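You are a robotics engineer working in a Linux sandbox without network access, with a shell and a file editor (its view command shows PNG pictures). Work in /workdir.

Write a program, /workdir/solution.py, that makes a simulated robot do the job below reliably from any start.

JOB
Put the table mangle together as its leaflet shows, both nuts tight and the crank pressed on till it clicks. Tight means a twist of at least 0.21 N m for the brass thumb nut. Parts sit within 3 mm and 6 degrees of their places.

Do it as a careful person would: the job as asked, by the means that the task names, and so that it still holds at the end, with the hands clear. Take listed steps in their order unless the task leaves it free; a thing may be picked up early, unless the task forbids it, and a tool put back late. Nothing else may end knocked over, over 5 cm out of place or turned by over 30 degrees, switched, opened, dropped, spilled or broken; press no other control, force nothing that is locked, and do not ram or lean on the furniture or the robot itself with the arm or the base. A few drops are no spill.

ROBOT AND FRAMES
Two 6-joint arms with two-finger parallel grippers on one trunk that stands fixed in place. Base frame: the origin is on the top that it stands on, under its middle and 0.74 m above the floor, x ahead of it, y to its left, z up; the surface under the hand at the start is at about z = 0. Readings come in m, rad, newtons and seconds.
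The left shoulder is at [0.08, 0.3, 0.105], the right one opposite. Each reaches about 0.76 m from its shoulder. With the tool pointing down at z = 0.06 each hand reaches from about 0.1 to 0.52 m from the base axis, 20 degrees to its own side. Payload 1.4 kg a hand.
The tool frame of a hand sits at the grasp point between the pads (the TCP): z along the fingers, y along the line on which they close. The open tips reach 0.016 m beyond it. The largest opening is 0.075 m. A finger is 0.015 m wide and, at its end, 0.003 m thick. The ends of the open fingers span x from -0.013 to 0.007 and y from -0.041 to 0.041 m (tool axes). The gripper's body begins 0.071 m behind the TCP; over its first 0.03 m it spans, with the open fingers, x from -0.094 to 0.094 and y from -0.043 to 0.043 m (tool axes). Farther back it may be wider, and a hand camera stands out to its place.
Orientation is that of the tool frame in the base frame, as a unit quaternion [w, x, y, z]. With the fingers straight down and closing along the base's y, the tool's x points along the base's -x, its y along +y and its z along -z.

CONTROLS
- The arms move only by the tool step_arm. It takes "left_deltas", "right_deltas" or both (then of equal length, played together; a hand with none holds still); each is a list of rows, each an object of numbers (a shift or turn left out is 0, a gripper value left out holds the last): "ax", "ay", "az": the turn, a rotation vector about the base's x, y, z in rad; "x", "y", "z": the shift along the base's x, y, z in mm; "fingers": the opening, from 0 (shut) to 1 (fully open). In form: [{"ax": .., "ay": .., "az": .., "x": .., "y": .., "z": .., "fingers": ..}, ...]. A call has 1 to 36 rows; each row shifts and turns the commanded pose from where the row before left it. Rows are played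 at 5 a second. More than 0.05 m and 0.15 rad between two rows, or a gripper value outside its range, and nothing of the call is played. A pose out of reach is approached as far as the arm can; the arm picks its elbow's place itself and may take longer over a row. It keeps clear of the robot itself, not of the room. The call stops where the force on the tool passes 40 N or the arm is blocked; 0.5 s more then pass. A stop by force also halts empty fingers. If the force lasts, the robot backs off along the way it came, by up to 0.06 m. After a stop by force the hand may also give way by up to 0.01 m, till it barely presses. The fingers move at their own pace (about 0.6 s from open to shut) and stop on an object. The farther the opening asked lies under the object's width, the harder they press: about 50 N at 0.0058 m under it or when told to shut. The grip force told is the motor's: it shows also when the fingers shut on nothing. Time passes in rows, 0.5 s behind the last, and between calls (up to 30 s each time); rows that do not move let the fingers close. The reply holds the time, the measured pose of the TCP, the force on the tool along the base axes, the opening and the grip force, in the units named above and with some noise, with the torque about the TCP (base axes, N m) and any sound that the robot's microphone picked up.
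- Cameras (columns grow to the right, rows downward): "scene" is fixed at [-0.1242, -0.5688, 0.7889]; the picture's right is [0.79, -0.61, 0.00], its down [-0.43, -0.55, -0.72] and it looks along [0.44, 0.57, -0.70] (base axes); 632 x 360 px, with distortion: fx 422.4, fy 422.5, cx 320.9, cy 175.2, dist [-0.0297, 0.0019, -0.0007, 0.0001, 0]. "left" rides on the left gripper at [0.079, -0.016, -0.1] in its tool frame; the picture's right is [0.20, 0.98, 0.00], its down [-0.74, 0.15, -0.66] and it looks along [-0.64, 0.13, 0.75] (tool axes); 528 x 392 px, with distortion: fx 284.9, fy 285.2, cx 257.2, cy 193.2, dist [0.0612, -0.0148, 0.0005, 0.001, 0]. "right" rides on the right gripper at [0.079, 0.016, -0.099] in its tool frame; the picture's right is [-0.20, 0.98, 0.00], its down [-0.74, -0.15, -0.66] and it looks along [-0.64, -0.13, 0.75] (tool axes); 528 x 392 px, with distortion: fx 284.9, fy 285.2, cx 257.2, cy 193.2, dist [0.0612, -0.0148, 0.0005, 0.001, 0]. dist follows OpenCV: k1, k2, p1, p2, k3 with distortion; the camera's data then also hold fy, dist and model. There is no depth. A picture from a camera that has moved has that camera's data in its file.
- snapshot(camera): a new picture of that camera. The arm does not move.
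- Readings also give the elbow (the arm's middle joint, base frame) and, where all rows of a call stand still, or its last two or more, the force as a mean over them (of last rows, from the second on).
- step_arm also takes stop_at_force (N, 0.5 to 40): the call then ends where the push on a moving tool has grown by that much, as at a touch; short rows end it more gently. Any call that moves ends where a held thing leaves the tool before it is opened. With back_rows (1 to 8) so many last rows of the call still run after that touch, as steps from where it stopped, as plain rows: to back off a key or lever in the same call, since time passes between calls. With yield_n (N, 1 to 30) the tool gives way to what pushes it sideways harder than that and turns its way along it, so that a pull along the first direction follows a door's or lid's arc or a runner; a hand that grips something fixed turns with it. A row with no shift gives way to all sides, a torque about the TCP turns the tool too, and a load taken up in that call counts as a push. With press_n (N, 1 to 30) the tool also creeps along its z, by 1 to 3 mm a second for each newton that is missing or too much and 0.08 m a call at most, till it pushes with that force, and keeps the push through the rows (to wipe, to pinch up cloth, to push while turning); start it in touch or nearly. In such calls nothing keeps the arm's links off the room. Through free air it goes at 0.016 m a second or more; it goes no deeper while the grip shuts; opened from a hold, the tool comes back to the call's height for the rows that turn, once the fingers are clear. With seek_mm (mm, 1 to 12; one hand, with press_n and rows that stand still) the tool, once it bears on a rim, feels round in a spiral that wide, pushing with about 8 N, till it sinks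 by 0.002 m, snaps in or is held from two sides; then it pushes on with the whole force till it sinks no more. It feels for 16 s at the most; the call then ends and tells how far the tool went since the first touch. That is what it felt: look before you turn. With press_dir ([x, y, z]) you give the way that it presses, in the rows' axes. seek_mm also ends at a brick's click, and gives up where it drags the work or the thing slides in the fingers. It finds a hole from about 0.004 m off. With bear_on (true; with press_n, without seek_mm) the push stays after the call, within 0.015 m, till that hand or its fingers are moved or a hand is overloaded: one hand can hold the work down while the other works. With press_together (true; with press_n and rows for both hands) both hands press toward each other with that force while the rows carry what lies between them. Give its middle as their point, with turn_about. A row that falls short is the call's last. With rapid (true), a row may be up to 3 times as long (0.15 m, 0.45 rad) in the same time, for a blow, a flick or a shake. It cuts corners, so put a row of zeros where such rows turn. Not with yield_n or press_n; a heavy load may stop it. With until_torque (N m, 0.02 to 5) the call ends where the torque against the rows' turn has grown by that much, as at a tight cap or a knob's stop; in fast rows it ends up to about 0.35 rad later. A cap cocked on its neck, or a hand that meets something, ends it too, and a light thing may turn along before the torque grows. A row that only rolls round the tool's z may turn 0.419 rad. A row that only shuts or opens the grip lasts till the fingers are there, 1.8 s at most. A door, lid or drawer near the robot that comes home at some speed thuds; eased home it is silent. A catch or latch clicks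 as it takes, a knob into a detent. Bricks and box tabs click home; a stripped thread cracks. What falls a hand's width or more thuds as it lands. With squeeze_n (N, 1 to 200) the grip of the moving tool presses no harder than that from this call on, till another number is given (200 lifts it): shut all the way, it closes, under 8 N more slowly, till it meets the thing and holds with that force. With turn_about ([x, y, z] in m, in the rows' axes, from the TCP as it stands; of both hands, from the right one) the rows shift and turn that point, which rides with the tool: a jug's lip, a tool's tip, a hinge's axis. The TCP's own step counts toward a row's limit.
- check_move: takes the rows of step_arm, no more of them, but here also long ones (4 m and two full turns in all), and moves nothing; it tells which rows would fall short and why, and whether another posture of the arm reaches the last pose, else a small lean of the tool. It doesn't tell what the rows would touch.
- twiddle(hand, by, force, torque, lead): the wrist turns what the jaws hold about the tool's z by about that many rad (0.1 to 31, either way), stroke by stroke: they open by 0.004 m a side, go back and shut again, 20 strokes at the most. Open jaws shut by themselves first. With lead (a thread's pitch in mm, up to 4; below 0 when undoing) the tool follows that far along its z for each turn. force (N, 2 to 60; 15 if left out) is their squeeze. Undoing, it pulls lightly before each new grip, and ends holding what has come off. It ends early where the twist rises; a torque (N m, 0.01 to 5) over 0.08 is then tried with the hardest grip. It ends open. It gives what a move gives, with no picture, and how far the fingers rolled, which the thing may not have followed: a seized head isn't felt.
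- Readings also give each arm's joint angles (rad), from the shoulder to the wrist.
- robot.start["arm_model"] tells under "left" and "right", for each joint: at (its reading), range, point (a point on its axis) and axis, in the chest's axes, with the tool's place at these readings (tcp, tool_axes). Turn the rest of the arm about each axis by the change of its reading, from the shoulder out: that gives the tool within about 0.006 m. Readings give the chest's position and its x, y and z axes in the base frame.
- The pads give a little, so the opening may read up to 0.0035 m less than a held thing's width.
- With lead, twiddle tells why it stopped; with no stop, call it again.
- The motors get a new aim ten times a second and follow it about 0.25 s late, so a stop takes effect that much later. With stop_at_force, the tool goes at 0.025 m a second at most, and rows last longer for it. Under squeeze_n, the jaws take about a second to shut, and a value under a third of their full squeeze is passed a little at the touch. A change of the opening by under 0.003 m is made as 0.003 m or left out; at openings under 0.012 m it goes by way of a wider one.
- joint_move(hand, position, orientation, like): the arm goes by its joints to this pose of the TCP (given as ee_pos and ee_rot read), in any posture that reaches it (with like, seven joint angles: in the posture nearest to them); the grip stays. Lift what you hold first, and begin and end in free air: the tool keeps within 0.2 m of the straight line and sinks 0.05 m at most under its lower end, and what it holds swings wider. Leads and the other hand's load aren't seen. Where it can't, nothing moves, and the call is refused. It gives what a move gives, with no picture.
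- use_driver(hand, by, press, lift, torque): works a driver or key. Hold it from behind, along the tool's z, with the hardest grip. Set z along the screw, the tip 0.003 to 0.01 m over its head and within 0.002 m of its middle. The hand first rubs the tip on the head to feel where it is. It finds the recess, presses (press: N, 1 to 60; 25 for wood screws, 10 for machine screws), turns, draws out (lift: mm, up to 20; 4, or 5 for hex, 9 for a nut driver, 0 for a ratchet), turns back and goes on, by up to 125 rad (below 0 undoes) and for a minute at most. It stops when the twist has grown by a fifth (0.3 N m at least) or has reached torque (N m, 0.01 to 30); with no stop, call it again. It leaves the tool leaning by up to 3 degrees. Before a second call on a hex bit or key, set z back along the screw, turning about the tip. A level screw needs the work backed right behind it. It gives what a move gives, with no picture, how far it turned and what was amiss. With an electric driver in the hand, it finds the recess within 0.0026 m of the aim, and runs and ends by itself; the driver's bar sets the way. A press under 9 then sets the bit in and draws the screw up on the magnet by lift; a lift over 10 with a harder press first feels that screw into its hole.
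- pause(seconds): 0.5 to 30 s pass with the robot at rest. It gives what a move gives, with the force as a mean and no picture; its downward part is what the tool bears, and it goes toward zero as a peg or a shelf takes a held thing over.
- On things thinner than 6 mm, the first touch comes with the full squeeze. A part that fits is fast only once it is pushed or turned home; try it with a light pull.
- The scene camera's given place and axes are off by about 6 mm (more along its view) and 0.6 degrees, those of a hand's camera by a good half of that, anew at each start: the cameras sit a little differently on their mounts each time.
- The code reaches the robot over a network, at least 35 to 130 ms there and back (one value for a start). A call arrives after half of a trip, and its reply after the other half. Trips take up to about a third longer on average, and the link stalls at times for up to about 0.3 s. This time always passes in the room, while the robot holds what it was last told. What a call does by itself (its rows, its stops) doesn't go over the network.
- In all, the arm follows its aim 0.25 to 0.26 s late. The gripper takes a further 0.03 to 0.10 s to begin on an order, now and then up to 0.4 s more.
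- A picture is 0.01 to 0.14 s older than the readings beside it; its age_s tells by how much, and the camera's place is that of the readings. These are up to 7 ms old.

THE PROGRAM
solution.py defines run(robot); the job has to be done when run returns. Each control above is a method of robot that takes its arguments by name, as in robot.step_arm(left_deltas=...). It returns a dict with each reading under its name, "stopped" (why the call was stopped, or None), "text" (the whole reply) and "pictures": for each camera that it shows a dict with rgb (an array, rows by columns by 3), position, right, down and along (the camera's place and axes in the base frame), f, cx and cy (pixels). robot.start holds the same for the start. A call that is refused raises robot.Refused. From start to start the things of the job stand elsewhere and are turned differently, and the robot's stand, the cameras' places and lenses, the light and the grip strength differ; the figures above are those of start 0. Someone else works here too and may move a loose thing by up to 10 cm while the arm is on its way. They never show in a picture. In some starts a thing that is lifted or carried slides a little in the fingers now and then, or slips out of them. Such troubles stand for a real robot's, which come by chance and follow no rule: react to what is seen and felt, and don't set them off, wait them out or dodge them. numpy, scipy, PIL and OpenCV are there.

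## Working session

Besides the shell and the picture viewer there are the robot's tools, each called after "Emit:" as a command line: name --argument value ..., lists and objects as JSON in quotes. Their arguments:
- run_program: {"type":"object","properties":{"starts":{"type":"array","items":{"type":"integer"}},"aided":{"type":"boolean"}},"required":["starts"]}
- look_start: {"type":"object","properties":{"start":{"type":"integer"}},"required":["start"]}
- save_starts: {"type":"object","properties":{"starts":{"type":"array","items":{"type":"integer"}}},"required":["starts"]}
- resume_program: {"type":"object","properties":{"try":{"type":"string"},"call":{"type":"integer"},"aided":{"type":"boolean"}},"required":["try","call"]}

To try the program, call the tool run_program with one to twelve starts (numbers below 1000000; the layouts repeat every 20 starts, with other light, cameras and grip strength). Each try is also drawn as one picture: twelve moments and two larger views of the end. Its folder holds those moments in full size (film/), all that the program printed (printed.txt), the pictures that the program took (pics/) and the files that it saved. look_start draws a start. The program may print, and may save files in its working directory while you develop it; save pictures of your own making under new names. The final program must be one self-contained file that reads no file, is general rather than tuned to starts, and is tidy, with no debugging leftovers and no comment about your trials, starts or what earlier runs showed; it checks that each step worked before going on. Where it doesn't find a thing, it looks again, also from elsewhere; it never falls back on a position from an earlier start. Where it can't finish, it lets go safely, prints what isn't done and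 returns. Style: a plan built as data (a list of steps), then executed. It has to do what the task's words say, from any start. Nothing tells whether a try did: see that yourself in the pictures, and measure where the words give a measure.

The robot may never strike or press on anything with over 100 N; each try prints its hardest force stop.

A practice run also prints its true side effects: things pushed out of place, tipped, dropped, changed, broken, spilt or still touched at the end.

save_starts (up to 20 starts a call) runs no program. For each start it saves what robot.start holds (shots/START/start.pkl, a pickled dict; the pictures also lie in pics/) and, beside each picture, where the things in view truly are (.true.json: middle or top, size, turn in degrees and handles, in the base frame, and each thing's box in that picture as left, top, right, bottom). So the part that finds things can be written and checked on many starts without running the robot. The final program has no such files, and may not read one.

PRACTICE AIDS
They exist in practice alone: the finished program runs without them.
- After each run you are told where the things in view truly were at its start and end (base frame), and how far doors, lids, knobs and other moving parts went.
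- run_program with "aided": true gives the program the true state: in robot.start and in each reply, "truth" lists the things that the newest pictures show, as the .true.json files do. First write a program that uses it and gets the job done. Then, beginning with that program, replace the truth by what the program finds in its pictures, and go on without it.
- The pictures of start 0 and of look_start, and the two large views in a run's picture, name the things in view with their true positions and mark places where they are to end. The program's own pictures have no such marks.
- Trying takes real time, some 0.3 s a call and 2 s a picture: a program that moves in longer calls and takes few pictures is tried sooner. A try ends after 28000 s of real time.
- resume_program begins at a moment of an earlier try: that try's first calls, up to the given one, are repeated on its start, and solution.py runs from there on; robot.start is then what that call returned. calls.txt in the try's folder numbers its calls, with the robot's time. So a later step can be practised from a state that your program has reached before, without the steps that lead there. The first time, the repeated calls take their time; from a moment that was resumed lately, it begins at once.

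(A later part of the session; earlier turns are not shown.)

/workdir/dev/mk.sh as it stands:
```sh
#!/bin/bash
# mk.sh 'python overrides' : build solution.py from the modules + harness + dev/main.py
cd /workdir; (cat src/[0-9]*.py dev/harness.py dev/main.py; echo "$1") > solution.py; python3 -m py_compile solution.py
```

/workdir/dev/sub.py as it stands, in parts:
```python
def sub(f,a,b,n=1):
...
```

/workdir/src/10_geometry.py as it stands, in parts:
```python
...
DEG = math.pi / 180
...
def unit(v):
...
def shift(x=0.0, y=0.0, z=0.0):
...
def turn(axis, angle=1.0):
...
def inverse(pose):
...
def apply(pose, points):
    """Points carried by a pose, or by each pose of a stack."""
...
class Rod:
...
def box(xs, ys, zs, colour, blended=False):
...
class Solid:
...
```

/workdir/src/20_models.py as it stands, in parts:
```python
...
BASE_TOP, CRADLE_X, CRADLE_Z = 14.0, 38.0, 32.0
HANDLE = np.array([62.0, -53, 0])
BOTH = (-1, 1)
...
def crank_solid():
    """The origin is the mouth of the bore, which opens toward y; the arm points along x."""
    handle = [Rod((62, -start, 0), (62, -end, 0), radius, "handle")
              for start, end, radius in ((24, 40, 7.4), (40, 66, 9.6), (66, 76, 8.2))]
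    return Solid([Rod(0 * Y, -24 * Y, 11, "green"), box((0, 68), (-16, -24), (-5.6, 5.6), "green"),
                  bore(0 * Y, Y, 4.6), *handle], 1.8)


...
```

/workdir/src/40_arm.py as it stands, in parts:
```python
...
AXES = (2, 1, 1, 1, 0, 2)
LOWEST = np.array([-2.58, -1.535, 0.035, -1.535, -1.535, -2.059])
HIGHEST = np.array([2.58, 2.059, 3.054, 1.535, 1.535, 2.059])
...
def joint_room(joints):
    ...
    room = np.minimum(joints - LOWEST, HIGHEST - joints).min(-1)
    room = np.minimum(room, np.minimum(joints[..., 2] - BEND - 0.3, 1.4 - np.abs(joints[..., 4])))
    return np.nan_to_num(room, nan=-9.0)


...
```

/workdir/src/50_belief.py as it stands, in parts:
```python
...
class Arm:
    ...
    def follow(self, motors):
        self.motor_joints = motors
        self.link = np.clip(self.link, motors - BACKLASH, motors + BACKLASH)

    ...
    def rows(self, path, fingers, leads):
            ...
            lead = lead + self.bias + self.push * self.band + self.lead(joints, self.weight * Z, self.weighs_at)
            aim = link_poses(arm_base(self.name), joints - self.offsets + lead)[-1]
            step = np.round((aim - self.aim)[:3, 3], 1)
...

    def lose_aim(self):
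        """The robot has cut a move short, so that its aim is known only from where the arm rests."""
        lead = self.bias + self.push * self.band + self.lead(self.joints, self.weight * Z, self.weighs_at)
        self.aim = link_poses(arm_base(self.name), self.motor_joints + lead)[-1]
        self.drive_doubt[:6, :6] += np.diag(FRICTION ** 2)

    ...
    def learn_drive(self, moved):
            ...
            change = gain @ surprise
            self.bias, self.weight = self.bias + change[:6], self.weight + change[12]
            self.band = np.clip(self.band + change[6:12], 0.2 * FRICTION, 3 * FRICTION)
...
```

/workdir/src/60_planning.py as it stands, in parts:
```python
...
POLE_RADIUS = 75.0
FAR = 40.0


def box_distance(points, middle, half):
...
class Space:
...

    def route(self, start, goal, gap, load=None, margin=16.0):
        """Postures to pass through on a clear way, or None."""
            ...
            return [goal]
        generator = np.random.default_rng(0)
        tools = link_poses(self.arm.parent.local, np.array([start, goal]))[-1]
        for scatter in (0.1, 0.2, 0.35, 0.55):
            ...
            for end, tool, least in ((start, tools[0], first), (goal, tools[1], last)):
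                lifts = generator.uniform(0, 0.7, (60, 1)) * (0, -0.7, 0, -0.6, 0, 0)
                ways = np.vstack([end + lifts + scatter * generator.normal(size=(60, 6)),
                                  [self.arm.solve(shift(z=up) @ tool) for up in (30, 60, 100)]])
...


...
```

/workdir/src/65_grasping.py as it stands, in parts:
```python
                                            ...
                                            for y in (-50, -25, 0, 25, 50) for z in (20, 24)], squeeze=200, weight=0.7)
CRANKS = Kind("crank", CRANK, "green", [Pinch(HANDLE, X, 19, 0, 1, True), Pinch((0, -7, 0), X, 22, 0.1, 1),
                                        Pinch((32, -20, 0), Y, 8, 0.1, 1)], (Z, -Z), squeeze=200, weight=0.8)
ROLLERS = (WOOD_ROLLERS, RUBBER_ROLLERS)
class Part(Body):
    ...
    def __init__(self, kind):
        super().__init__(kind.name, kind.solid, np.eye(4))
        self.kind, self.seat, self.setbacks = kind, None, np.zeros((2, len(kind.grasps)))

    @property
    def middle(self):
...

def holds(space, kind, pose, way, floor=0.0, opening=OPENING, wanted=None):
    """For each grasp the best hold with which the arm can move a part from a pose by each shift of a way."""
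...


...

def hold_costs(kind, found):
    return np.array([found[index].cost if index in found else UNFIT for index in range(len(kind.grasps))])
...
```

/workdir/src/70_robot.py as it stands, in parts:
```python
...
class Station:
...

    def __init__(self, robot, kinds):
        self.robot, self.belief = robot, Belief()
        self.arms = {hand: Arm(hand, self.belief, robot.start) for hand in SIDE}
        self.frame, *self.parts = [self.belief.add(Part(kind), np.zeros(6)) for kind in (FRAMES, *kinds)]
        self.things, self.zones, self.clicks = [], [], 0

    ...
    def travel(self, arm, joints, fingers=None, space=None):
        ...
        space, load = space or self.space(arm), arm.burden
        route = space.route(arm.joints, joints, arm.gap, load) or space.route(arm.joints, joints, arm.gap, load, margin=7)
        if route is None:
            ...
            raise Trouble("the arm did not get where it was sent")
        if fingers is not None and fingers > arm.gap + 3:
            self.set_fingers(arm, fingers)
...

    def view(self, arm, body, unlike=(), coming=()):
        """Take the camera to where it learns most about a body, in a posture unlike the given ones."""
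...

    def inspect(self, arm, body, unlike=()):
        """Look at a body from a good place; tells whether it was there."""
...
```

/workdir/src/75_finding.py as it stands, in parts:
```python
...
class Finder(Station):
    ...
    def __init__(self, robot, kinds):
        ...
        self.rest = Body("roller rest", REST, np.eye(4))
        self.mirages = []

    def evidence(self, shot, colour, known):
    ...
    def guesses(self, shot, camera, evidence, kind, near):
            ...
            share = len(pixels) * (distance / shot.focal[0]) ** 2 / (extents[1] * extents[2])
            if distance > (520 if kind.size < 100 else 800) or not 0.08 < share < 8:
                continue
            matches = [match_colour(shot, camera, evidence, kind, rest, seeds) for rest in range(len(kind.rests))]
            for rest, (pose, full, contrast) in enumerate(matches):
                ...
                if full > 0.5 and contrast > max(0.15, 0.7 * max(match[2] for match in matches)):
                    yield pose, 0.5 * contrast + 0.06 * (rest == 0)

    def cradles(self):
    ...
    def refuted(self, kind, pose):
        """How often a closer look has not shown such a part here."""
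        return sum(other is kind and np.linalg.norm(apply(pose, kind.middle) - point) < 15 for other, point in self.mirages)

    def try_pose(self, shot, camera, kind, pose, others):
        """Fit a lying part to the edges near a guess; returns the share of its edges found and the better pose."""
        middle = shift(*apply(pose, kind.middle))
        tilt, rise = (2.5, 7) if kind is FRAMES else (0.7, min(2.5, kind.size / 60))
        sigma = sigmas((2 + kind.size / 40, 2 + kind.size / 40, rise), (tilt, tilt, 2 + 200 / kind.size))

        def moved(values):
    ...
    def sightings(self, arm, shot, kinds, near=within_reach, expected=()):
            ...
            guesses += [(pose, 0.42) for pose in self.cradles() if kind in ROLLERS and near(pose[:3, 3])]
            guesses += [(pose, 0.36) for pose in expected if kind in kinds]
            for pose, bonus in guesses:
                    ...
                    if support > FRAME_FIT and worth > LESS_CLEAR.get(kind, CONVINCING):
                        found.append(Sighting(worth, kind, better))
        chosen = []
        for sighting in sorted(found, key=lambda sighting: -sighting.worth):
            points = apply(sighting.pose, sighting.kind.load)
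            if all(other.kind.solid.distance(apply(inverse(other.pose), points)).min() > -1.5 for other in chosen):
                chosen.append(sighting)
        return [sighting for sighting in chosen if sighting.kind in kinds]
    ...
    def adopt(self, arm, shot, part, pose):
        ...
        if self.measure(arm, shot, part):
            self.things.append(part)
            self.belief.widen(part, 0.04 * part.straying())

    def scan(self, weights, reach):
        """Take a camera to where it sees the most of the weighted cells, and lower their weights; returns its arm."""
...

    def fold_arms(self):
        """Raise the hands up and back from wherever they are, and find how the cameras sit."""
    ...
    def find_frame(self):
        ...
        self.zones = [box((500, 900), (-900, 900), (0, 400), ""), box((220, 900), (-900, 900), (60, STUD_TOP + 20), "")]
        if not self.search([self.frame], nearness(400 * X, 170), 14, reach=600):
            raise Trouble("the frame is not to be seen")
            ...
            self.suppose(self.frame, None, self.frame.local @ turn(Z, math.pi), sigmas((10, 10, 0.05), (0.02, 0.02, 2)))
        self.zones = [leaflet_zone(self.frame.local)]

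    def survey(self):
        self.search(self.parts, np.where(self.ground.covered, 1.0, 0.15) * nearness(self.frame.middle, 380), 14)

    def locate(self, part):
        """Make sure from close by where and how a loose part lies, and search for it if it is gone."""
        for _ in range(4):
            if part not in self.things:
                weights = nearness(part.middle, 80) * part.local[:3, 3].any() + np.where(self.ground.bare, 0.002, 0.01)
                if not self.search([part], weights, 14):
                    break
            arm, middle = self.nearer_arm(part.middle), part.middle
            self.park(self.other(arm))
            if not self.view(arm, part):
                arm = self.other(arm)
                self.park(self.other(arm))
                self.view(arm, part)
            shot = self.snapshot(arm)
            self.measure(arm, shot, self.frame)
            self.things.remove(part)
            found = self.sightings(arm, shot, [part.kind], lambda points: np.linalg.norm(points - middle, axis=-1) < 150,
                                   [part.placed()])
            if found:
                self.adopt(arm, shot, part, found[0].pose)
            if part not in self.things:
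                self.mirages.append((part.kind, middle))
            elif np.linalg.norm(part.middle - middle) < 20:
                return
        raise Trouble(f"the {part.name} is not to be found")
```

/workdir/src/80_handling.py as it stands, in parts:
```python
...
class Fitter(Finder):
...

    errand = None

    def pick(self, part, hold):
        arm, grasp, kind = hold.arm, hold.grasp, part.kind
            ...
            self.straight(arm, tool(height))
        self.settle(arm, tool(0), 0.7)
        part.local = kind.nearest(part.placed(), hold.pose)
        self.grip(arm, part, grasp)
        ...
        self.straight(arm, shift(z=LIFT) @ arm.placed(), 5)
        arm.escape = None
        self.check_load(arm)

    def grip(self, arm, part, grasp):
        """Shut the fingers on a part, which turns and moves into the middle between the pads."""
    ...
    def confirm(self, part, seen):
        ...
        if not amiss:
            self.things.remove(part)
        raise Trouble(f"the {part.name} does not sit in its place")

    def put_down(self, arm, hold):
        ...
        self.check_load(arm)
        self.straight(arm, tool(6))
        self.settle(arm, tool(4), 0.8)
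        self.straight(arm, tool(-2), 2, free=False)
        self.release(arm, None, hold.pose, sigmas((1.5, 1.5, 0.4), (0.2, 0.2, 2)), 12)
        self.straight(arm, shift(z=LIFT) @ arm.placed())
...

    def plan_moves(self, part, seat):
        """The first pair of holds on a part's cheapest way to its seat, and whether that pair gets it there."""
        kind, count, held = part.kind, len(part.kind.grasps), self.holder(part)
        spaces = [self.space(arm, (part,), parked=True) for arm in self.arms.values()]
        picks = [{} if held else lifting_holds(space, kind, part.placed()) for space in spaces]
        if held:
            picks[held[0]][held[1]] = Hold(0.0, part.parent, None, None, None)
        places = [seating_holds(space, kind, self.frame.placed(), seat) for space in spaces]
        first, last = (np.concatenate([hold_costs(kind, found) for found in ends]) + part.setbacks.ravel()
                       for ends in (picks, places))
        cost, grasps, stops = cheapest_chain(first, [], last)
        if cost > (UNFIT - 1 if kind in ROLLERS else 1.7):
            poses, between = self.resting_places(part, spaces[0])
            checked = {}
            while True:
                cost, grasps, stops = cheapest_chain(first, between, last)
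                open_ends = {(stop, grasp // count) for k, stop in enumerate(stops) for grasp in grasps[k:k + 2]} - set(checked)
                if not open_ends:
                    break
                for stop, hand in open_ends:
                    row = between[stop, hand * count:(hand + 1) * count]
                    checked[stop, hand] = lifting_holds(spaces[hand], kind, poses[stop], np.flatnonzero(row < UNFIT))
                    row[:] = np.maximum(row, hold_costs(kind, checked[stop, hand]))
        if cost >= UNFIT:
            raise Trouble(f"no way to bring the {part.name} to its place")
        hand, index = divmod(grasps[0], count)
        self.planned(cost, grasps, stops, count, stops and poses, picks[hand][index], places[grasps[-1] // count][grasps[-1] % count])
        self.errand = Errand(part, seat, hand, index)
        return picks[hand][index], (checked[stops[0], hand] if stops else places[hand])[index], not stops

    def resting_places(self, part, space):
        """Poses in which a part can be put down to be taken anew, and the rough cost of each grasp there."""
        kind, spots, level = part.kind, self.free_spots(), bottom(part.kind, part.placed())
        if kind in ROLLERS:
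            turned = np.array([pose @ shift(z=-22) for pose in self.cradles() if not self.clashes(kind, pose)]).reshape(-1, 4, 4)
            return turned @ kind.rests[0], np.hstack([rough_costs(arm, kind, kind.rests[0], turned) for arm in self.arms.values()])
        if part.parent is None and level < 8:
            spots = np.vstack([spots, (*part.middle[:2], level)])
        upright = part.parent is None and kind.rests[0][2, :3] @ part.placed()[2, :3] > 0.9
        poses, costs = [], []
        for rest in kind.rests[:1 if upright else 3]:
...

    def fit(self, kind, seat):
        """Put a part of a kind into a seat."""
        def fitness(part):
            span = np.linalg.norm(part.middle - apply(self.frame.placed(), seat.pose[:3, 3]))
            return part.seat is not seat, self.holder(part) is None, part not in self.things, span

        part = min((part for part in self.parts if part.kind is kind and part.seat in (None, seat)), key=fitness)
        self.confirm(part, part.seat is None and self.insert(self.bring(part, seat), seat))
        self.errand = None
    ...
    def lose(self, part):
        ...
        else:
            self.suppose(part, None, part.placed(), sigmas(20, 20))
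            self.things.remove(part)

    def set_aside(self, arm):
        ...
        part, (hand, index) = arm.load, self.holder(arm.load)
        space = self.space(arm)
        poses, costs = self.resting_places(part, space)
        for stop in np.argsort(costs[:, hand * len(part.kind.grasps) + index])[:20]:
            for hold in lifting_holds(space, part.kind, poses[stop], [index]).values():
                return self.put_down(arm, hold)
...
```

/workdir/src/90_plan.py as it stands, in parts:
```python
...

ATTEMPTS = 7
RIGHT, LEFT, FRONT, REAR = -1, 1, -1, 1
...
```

```bash
cd /workdir
cat > /tmp/e.py <<'E'
exec(open('/workdir/dev/sub.py').read())
# models
between('src/20_models.py','    handle = [Rod((62, -start','    return Solid([Rod(0 * Y, -24','''    ys = np.linspace(24, 76.5, 14)
    radii = np.interp((ys[1:] + ys[:-1]) / 2, (24, 40, 56, 68, 76.5), (7.3, 9.8, 11, 10.6, 6))
    handle = [Rod((62, -start, 0), (62, -end, 0), radius, "handle", blended=end < ys[-1])
              for start, end, radius in zip(ys, ys[1:], radii)]
''')
sub('src/20_models.py','box((0, 68), (-16, -24), (-5.6, 5.6), "green")','box((0, 68), (-15.2, -24), (-6, 6), "green")')
sub('src/20_models.py','HANDLE = np.array([62.0, -53, 0])','HANDLE = np.array([62.0, -55, 0])')
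sub('src/65_grasping.py','Pinch(HANDLE, X, 19, 0, 1, True)','Pinch(HANDLE, X, 22, 0, 1, True)')
sub('src/65_grasping.py','Pinch((32, -20, 0), Y, 8, 0.1, 1)','Pinch((32, -19.6, 0), Y, 8.8, 0.1, 1)')
# limits
sub('src/40_arm.py','LOWEST = np.array([-2.58, -1.535, 0.035,','LOWEST = np.array([-2.58, -1.535, BEND + 0.22,')
sub('src/40_arm.py','np.minimum(joints[..., 2] - BEND - 0.3, 1.4','np.minimum(0.8 * (joints[..., 2] - BEND - 0.36), 1.4')
sub('src/50_belief.py','''        self.motor_joints = motors
        self.link = np.clip(self.link, motors - BACKLASH, motors + BACKLASH)''','''        self.motor_joints = np.where(np.isfinite(motors), motors, self.link)
        self.link = np.clip(self.link, self.motor_joints - BACKLASH, self.motor_joints + BACKLASH)''')
sub('src/50_belief.py','aim = link_poses(arm_base(self.name), joints - self.offsets + lead)[-1]','aim = link_poses(arm_base(self.name), np.clip(joints - self.offsets + lead, LOWEST, HIGHEST))[-1]')
sub('src/50_belief.py','self.bias, self.weight = self.bias + change[:6], self.weight + change[12]','self.bias, self.weight = np.clip(self.bias + change[:6], -2 * DEG, 2 * DEG), self.weight + change[12]')
sub('src/50_belief.py','''        lead = self.bias + self.push * self.band + self.lead(self.joints, self.weight * Z, self.weighs_at)
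''','''        self.bias = np.clip(self.bias, -0.3 * DEG, 0.3 * DEG)
        lead = self.bias + self.push * self.band + self.lead(self.joints, self.weight * Z, self.weighs_at)
''')
sub('src/50_belief.py','"""The robot has cut a move short, so that its aim is known only from where the arm rests."""','"""A move has fallen short, so that the robot\'s aim is known only from where the arm rests."""')
sub('src/60_planning.py','FAR = 40.0\n','FAR = 40.0\nDICE = np.random.default_rng(0)\n')
sub('src/60_planning.py','        generator = np.random.default_rng(0)\n        tools = link_poses(self.arm','        tools = link_poses(self.arm')
sub('src/60_planning.py','generator.uniform(0, 0.7','DICE.uniform(0, 0.7')
sub('src/60_planning.py','generator.normal(size=(60, 6))','DICE.normal(size=(60, 6))')
between('src/70_robot.py','        route = space.route(arm.joints','        if fingers is not None and fingers > arm.gap + 3','''        route = next(filter(None, (space.route(arm.joints, joints, arm.gap, load, margin) for margin in (16, 8, 4))), None)
        if route is None:
            raise Blocked("no clear way")
        self.play(arm, joint_path(arm, arm.joints, route, 1.0 if load is None else 0.6))
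        tool = link_poses(arm.parent.local, joints)[-1]
        if self.settle(arm, tool, 2.5, 2) > 6 and arm.room(joints) > 0.03:
            arm.lose_aim()
        if self.settle(arm, tool, 6, 2) > 12:
            raise Trouble("the arm did not get where it was sent")
''')
sub('src/60_planning.py','def route(self, start, goal, gap, load=None, margin=16.0):','def route(self, start, goal, gap, load, margin):')
between('src/70_robot.py','    def view(self','    def inspect','''    def view(self, arm, body, unlike=(), coming=(), overhead=False):
        """Take the camera to where it learns most about a body, in a posture unlike the given ones."""
        pose, marks = body.placed(), body.solid.marks
        doubt, middle = self.belief.doubt(None if body is self.frame else self.frame, body), apply(pose, marks.mean(0))
        joints = viewpoints(arm, middle, (160, 210, 270, 340))
        novelty = np.zeros(len(joints))
        if len(unlike):
            novelty = np.linalg.norm((joints[:, None] - unlike) * (1.5, 1, 1, 1, 1, 0.5), axis=2).min(1).clip(0, 1.4)

        def worth(rows, eyes, shown):
            steepness = np.minimum(unit(eyes - middle)[:, 2], 0.8)
            return (2 * sharpness(doubt, marks, apply(inverse(pose), eyes), shown) + 0.8 * novelty[rows]
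                    + 2 * shown.mean(1) + 6 * overhead * (steepness + shown.mean(1)))

        hiding = [thing for thing in self.things if thing is not body]
        return self.take_view(arm, joints, apply(pose, marks), worth, hiding, coming)

''')
# holds with given grasps
between('src/65_grasping.py','def holds(space','def hold_costs','''def holds(space, kind, grasps, pose, way, floor=0.0, opening=OPENING):
    """For each of some grasps, by their numbers, the best hold for moving a part from a pose by each shift of a way."""
    arm, poses, numbers = space.arm, pose @ kind.alike, list(grasps)
    tools = poses[:, None] @ np.array([grasp.tool for grasp in grasps.values()]).reshape(-1, 4, 4)
    joints = np.array([arm.solve(shift(*step) @ tools) for step in way])
    costs = strain(joints[0], arm.room(joints).min(0), tools)
    costs[np.abs(np.nan_to_num(joints[0] - joints[-1])).max(-1) > 1.0] = UNFIT
    found = {}
    for column in np.flatnonzero((costs < UNFIT).any(0)):
        grasp = grasps[numbers[column]]
        rows = [row for row in np.argsort(costs[:, column])[:12] if costs[row, column] < UNFIT]
        gap = min(grasp.width + opening, FULL_GAP)
        clear = space.clearance(joints[:, rows, column].reshape(-1, 6), gap, floor=floor).reshape(len(way), -1).min(0)
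        total = np.where(clear > 0.3, costs[rows, column] + 0.4 * np.clip(1 - clear / 4, 0, 1) ** 2 + grasp.cost, UNFIT)
        if total.min() < UNFIT:
            row = rows[total.argmin()]
            found[numbers[column]] = Hold(total.min(), arm, grasp, poses[row], joints[:, row, column])
    return found


def bottom(kind, pose):
    return apply(pose, kind.solid.surface)[:, 2].min()


def lifting_holds(space, kind, grasps, pose):
    return holds(space, kind, grasps, pose, [0 * Z, LIFT * Z], bottom(kind, pose))


def seating_holds(space, kind, grasps, frame, seat):
    found = {}
    for attitude, (pose, cost, onward) in enumerate(seat.attitudes):
        way = [seat.release * seat.out, *onward, seat.entry * seat.out, seat.hover * seat.out]
        fitting = {index: grasp for index, grasp in grasps.items() if grasp.swivels or not len(onward)}
        for index, hold in holds(space, kind, fitting, frame @ pose, way @ frame[:3, :3].T, opening=6).items():
            if index not in found or hold.cost + cost < found[index].cost:
                found[index] = hold._replace(cost=hold.cost + cost, attitude=attitude)
    return found


''')
sub('src/65_grasping.py','''        self.kind, self.seat, self.setbacks = kind, None, np.zeros((2, len(kind.grasps)))
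''','''        self.kind, self.seat, self.setbacks = kind, None, np.zeros((2, len(kind.grasps)))
        self.tries, self.in_the_open = 0, False
''')
between('src/80_handling.py','    def plan_moves','    def fit(self','''    def plan_moves(self, part, seat):
        """The first pair of holds on a part's cheapest way to its seat, and whether that pair gets it there."""
        kind, count, held = part.kind, len(part.kind.grasps), self.holder(part)
        spaces = [self.space(arm, (part,), parked=True) for arm in self.arms.values()]
        grasps = [dict(enumerate(kind.grasps)) for _ in spaces]
        handy = {index: grasp for index, grasp in enumerate(kind.grasps) if part.in_the_open or not grasp.swivels}
        picks = [{} if held else lifting_holds(space, kind, handy, part.placed()) for space in spaces]
        if held:
            picks[held[0]][held[1]] = Hold(0.0, part.parent, None, None, None)
            grasps[held[0]][held[1]] = part.parent.grasp._replace(tool=inverse(part.local))
        places = [seating_holds(space, kind, each, self.frame.placed(), seat) for space, each in zip(spaces, grasps)]
        first, last = (np.concatenate([hold_costs(kind, found) for found in ends]) + part.setbacks.ravel()
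                       for ends in (picks, places))
        cost, chain, stops = cheapest_chain(first, [], last)
        if cost > (UNFIT - 1 if kind in ROLLERS else 1.5):
            poses, between = self.resting_places(part, spaces[0])
            checked = {}
            while True:
                cost, chain, stops = cheapest_chain(first, between, last)
                open_ends = {(stop, link // count) for k, stop in enumerate(stops) for link in chain[k:k + 2]} - set(checked)
                if not open_ends:
                    break
                for stop, hand in open_ends:
                    row = between[stop, hand * count:(hand + 1) * count]
                    likely = {index: grasps[hand][index] for index in np.flatnonzero(row < UNFIT)}
                    checked[stop, hand] = lifting_holds(spaces[hand], kind, likely, poses[stop])
                    row[:] = np.maximum(row, hold_costs(kind, checked[stop, hand]))
        if cost >= UNFIT:
            self.errand = Errand(part, seat, *held) if held else None
            raise Trouble(f"no way to bring the {part.name} to its place")
        hand, index = divmod(chain[0], count)
        self.planned(cost, chain, stops, count, stops and poses, picks[hand][index], places[chain[-1] // count][chain[-1] % count])
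        self.errand = Errand(part, seat, hand, index)
        return picks[hand][index], (checked[stops[0], hand] if stops else places[hand])[index], not stops

    def resting_places(self, part, space):
        """Poses in which a part can be put down to be taken anew, and the rough cost of each grasp there."""
        kind, spots = part.kind, self.free_spots()
        if kind in ROLLERS:
            turned = np.array([pose @ shift(z=-22) for pose in self.cradles() if not self.clashes(kind, pose)]).reshape(-1, 4, 4)
            return turned @ kind.rests[0], np.hstack([rough_costs(arm, kind, kind.rests[0], turned) for arm in self.arms.values()])
        upright = part.parent is None and kind.rests[0][2, :3] @ part.placed()[2, :3] > 0.9
        poses, costs = [], []
        for rest in kind.rests[:1 if upright else 3]:
            turned = np.array([shift(*spot) @ turn(Z, angle) for spot in spots for angle in kind.headings(rest, 22.5)])
            points = apply(turned @ rest, kind.load)
            free = space.tree.query(points + 22 * Z, distance_upper_bound=30)[0].min(1) > 18
            if kind.size > 50:
                free &= (self.ground.flat_at(points) | (turned[:, 2, 3:] > 1)).all(1)
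            poses += list(turned[free] @ rest)
            detours = np.linalg.norm(turned[free, :3, 3] - part.middle, axis=1, keepdims=True) / 3000
            costs.append(detours + np.hstack([rough_costs(arm, kind, rest, turned[free]) for arm in self.arms.values()]))
        return poses, np.vstack(costs)

    def free_spots(self):
        """Points on the bare table, the roller rest and the frame's base where a small thing can stand."""
        spots = [*self.ground.spots(), apply(self.frame.placed(), BASE_TOP * Z)]
        if self.rest in self.things:
            spots += list(apply(self.rest.placed(), [(0, y, 6) for y in (-60, 0, 60)]))
        return [spot for spot in spots if all(np.linalg.norm(spot[:2] - point[:2]) > 30 for point in self.uneven)]

    def bring(self, part, seat):
        """Get a part into a hand that can put it into its seat; returns the hold there."""
        if self.holder(part) is None:
            self.locate(part)
        for _ in range(10):
            pick, place, final = self.plan_moves(part, seat)
            if pick.arm.load is None:
                self.pick(part, pick)
            elif final:
                return place
            else:
                self.put_down(pick.arm, place)
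                self.errand = None
        raise Trouble("too many moves")

''')
sub('src/80_handling.py','''            return part.seat is not seat, self.holder(part) is None, part not in self.things, span
''','''            return part.seat is not seat, self.holder(part) is None, part.tries // 2, part not in self.things, span
''')
sub('src/80_handling.py','''        self.confirm(part, part.seat is None and''','''        part.tries += 1
        self.confirm(part, part.seat is None and''')
sub('src/80_handling.py','''    errand = None

''','''    def __init__(self, robot, kinds):
        super().__init__(robot, kinds)
        self.errand, self.uneven = None, []

''')
sub('src/80_handling.py','''        self.settle(arm, tool(0), 0.7)
''','''        if self.settle(arm, tool(0), 0.7) > 3:
            raise Trouble(f"the fingers do not get round the {part.name}")
        part.in_the_open = False
''')
sub('src/80_handling.py','''        self.straight(arm, tool(6))
        self.settle(arm, tool(4), 0.8)
        self.straight(arm, tool(-2), 2, free=False)
''','''        self.straight(arm, tool(10))
        self.settle(arm, tool(8), 0.8, 3)
        self.straight(arm, tool(-2), 2, free=False)
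        if (arm.placed() - tool(0))[2, 3] > 5.5:
            self.uneven.append(apply(hold.pose, part.kind.middle))
            raise Trouble(f"there is something under the {part.name}")
''')
sub('src/80_handling.py','''        arm.escape = None
        self.look(arm, part)

    def holder''','''        arm.escape, part.in_the_open = None, True
        self.look(arm, part)

    def holder''')
sub('src/80_handling.py','''            for hold in lifting_holds(space, part.kind, poses[stop], [index]).values():''','''            for hold in lifting_holds(space, part.kind, grasps, poses[stop]).values():''')
sub('src/80_handling.py','''        space = self.space(arm)
        poses, costs''','''        space, grasps = self.space(arm), {index: arm.grasp._replace(tool=inverse(part.local))}
        poses, costs''')
sub('src/80_handling.py','''            self.things.remove(part)
        raise Trouble(f"the {part.name} does not sit''','''            self.forget(part)
        raise Trouble(f"the {part.name} does not sit''')
sub('src/80_handling.py','''sigmas(20, 20))
            self.things.remove(part)''','''sigmas(20, 20))
            self.forget(part)''')
# search
F='src/75_finding.py'
sub(F,'        self.mirages = []\n','''        self.mirages, self.unseen = [], np.ones(Ground.cells.shape[:2])
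        self.leads = {part.kind: 0 * self.unseen for part in (self.frame, *self.parts)}

    def lead(self, kind, point, scatter, weight):
        """Note a reason to look for a kind of part round a point."""
        self.leads[kind] = np.maximum(self.leads.get(kind, 0), weight * nearness(point, scatter))

    def forget(self, part):
        """A part is not where it was thought to be, though probably not far from there."""
        self.things.remove(part)
        self.unseen = np.maximum(self.unseen, nearness(part.middle, 90))
        self.lead(part.kind, part.middle, 70, 6)
        part.in_the_open = False
''')
sub(F,'''            if distance > (520 if kind.size < 100 else 800) or not 0.08 < share < 8:
                continue
''','''            if distance > 800 or not 0.08 < share < 8:
                continue
            if kind.colour in ("metal", "red") and 0.2 < share < 3:
                self.lead(kind, seeds.mean(0), 35, 12)
            if distance > 520 and kind.size < 100:
                continue
''')
sub(F,'''                    yield pose, 0.5 * contrast + 0.06 * (rest == 0)
''','''                    middle = shift(*apply(pose, kind.middle))
                    for angle in (0, math.pi / 2) if kind in (BEARINGS, BLOCKS) else (0,):
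                        yield middle @ turn(Z, angle) @ inverse(middle) @ pose, 0.5 * contrast + 0.06 * (rest == 0)
''')
sub(F,'''        """How often a closer look has not shown such a part here."""
        return sum(other''','''        """Has a closer look failed to show such a part here?"""
        return any(other''')
sub(F,'[(pose, 0.36) for pose in expected','[(pose, 0.43) for pose in expected')
sub(F,'''                        found.append(Sighting(worth, kind, better))
''','''                        found.append(Sighting(worth, kind, better))
                    elif support > FRAME_FIT and worth > 0.72 and not self.refuted(kind, better):
                        self.lead(kind, apply(better, kind.middle), 35, 12)
''')
sub(F,'''            if all(other.kind.solid.distance(apply(inverse(other.pose), points)).min() > -1.5 for other in chosen):
''','''            gaps = [other.kind.solid.distance(apply(inverse(other.pose), points)) for other in chosen]
            if all(gap.min() > -1.5 and (gap < 0.7).mean() < 0.3 for gap in gaps):
''')
between(F,'    def scan(self','    def fold_arms','''    def chances(self, parts):
        """Where some missing parts may yet be: on what is not bare table, by leads and near parts of their size."""
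        if self.frame in parts:
            return self.unseen * nearness(400 * X, 170)
        weights = np.where(self.ground.bare, 0.12, 1.0) * nearness(self.frame.middle, 380)
        for thing in self.things:
            weights[thing.solid.distance(apply(inverse(thing.placed()), Ground.cells)) < 25] *= 0.2
        for small in {part.kind.size < 100 for part in parts}:
            company = [nearness(other.middle, 120) for other in self.parts
                       if other.found_at is not None and (other.kind.size < 100) == small]
            weights += 1.5 * np.max([0 * weights, *company], 0) * np.where(self.ground.bare, 0.3, 1.0)
        return self.unseen * (weights + sum(self.leads[kind] for kind in {part.kind for part in parts}))

    def scan(self, weights, reach):
        """Take a camera to where it sees the most of the weighted cells, and note them as seen; returns its arm."""
        cells = Ground.cells.reshape(-1, 3) + 10 * Z
        points = DICE.choice(cells, 300, p=weights.ravel() / weights.sum())
        spans = cdist(points, points)
        heavy = (spans < 0.25 * reach).sum(1).argmax()
        arm = self.nearer_arm(points[heavy] + DICE.normal(0, 130, 3))
        targets = [points[heavy], *DICE.choice(points[spans[heavy] < 0.4 * reach], 4)]
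        joints = np.vstack([viewpoints(arm, target, (0.6 * reach, 0.8 * reach)) for target in targets])

        def quality(rays):
            distance = np.linalg.norm(rays, axis=-1)
            return np.clip((rays[..., 2] / distance - 0.4) / 0.3, 0, 1) / (1 + (distance / reach) ** 6)

        def worth(_, eyes, shown):
            return 12 * (shown * quality(eyes[:, None] - points)).mean(1)

        self.park(self.other(arm))
        self.take_view(arm, DICE.permutation(joints)[:1500], points, worth, self.things)
        camera = arm.camera.placed()
        seen = apply(inverse(camera), cells)
        shown = unhidden(arm.name, seen) & unblocked(self.in_sight(arm), seen)
        spared = np.where(np.linalg.norm(cells - points[heavy], axis=1) < 0.25 * reach, 0.8, 1.0)
        self.unseen *= (spared * (1 - 0.8 * shown * quality(camera[:3, 3] - cells))).reshape(weights.shape)
        return arm

    def nearer_arm(self, point):
        return self.arms["left" if point[1] > 0 else "right"]

    def search(self, parts, views, reach=420.0):
        """Look from one place after another till the parts are found; tells whether all of them were."""
        for _ in range(views):
            weights = self.chances([part for part in parts if part not in self.things])
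            arm = self.scan(weights * within_reach(Ground.cells) * (self.zones[0].distance(Ground.cells) > 0), reach)
            shot = self.snapshot(arm)
            if self.frame in self.things:
                self.measure(arm, shot, self.frame)
            for first in (True, False):
                missing = [part for part in parts if part not in self.things and (part.kind is RUBBER_ROLLERS) == first]
                for sighting in self.sightings(arm, shot, [part.kind for part in missing]) if missing else ():
                    for part in [part for part in missing if part.kind is sighting.kind and part not in self.things][:1]:
                        self.adopt(arm, shot, part, sighting.pose)
                if first and self.rest not in self.things:
                    self.find_rest(arm, shot)
            if all(part in self.things for part in parts):
                return True
        return False

''')
sub(F,'''            company = [nearness(other.middle, 120) for other in self.parts
                       if other.found_at is not None and (other.kind.size < 100) == small]
''','''            company = [nearness(point, 120) for kind, point in self.finds if (kind.size < 100) == small]
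''')
sub(F,'self.mirages, self.unseen = [], np','self.finds, self.mirages, self.unseen = [], [], np')
sub(F,'''            self.things.append(part)
''','''            self.things.append(part)
            self.finds.append((part.kind, part.middle))
''')
sub(F,'if not self.search([self.frame], nearness(400 * X, 170), 14, reach=600):','if not self.search([self.frame], 14, reach=600):')
sub(F,'''        self.zones = [leaflet_zone(self.frame.local)]
''','''        self.zones, self.finds, self.unseen = [leaflet_zone(self.frame.local)], [], np.ones_like(self.unseen)
''')
between(F,'    def survey',None,'''    def survey(self):
        self.search(self.parts, 16)

    def locate(self, part):
        """Make sure from close by where and how a loose part lies, and search for it if it is gone."""
        taken = {hand: [] for hand in SIDE}
        for _ in range(5):
            if part not in self.things and not self.search([part], 14):
                break
            arm, middle = self.nearer_arm(part.middle), part.middle
            for arm in (arm, self.other(arm)):
                self.park(self.other(arm))
                if self.view(arm, part, taken[arm.name], overhead=True):
                    break
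            taken[arm.name].append(arm.joints)
            shot = self.snapshot(arm)
            self.measure(arm, shot, self.frame)
            self.things.remove(part)
            found = self.sightings(arm, shot, [part.kind], lambda points: np.linalg.norm(points - middle, axis=-1) < 150,
                                   [part.placed()])
            if found:
                self.adopt(arm, shot, part, found[0].pose)
            if part not in self.things:
                self.mirages.append((part.kind, middle))
                self.miss(part)
            elif np.linalg.norm(part.middle - middle) < 20:
                return
            else:
                part.in_the_open = False
        self.mirages = self.mirages[:0] if part.tries % 2 else self.mirages
        raise Trouble(f"the {part.name} is not to be found")
''')
sub(F,'''    def forget(self, part):
        """A part is not where it was thought to be, though probably not far from there."""
        self.things.remove(part)
''','''    def miss(self, part):
        """A part is not where it was thought to be, though probably not far from there."""
        self.things = [thing for thing in self.things if thing is not part]
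''')
sub(F,"        self.mirages = self.mirages[:0] if part.tries % 2 else self.mirages\n","        self.mirages.clear()\n")
sub('src/80_handling.py','self.forget(part)','self.miss(part)',9)
sub('src/90_plan.py','ATTEMPTS = 7','ATTEMPTS = 10')
E
python3 /tmp/e.py; cat dev/fake.py; grep -n "def unit" -A4 src/10_geometry.py
```

```text
exec(open('/workdir/dev/lib.py').read());import os;os.chdir('/tmp');exec(open('/workdir/dev/harness.py').read());os.chdir('/workdir')
class FakeRobot:
    Refused=RuntimeError;n=0;clock=0
    def __init__(s,start): s.start=pickle.load(open(f'/workdir/shots/{start%20}/start.pkl','rb'))
class Off(Dev,Assembler):
    def travel(s,arm,joints,*a,**k): arm.link=joints-arm.offsets
def offline(start):
    j=Off(FakeRobot(start),PARTS);j.from_truth(start)
    for a in j.arms.values(): a.link=PARKED[a.name].copy()
    return j
21:def unit(v):
22-    v = np.asarray(v, float)
23-    return v / np.maximum(np.linalg.norm(v, axis=-1, keepdims=True), 1e-12)
24-
25-
```

```bash
cd /workdir; export OMP_NUM_THREADS=1; (timeout 570 python3 dev/feas.py 'range(0,10)' > /tmp/f1.txt 2>&1 &  timeout 570 python3 dev/feas.py 'range(10,20)' > /tmp/f2.txt 2>&1; wait); cat /tmp/f1.txt /tmp/f2.txt | wc -l; cat /tmp/f1.txt /tmp/f2.txt | awk '$3=="NO" || $4>2.6 || /Error|line/' | cut -c1-130; grep -h crank /tmp/f[12].txt | cut -c1-110 | head -8
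```

```text
276
 6 fB    7.1s 3.5 LR [(246, 118, 6)] w12 pick 0/0.39 seat 55/0.07 att 6
12 fB    4.9s 2.9 LR [(263, 9, 6)] w12 pick 5/0.50 seat 55/0.11 att 4
15 fB    7.6s 3.1 LR [(246, 90, 6)] w12 pick 0/0.40 seat 55/0.15 att 6
 0 crank 0.6s 1.9 RR [(202, -65, 16)] w22 pick 15/0.60 seat 25/0.43 att 0
 1 crank 0.9s 2.0 RR [(103, -174, 10)] w22 pick 15/0.56 seat 25/0.42 att 0
 2 crank 0.6s 1.9 RR [(183, -459, 10)] w22 pick 15/0.55 seat 25/0.45 att 0
 4 crank 0.5s 1.8 RR [(163, -479, 10)] w22 pick 0/0.23 seat 20/0.23 att 1
 5 crank 0.6s 1.9 RR [(224, -343, 10)] w22 pick 15/0.51 seat 30/0.22 att 1
 6 crank 0.5s 1.8 RR [(295, -83, 10)] w22 pick 15/0.56 seat 30/0.28 att 1
 7 crank 0.5s 2.0 RR [(173, 20, 10)] w22 pick 15/0.32 seat 38/0.19 att 0
 8 crank 0.6s 1.8 RR [(172, 35, 16)] w22 pick 0/0.29 seat 30/0.26 att 1
```

```bash
cd /workdir; dev/mk.sh '' && echo ok
```

```text
ok
```

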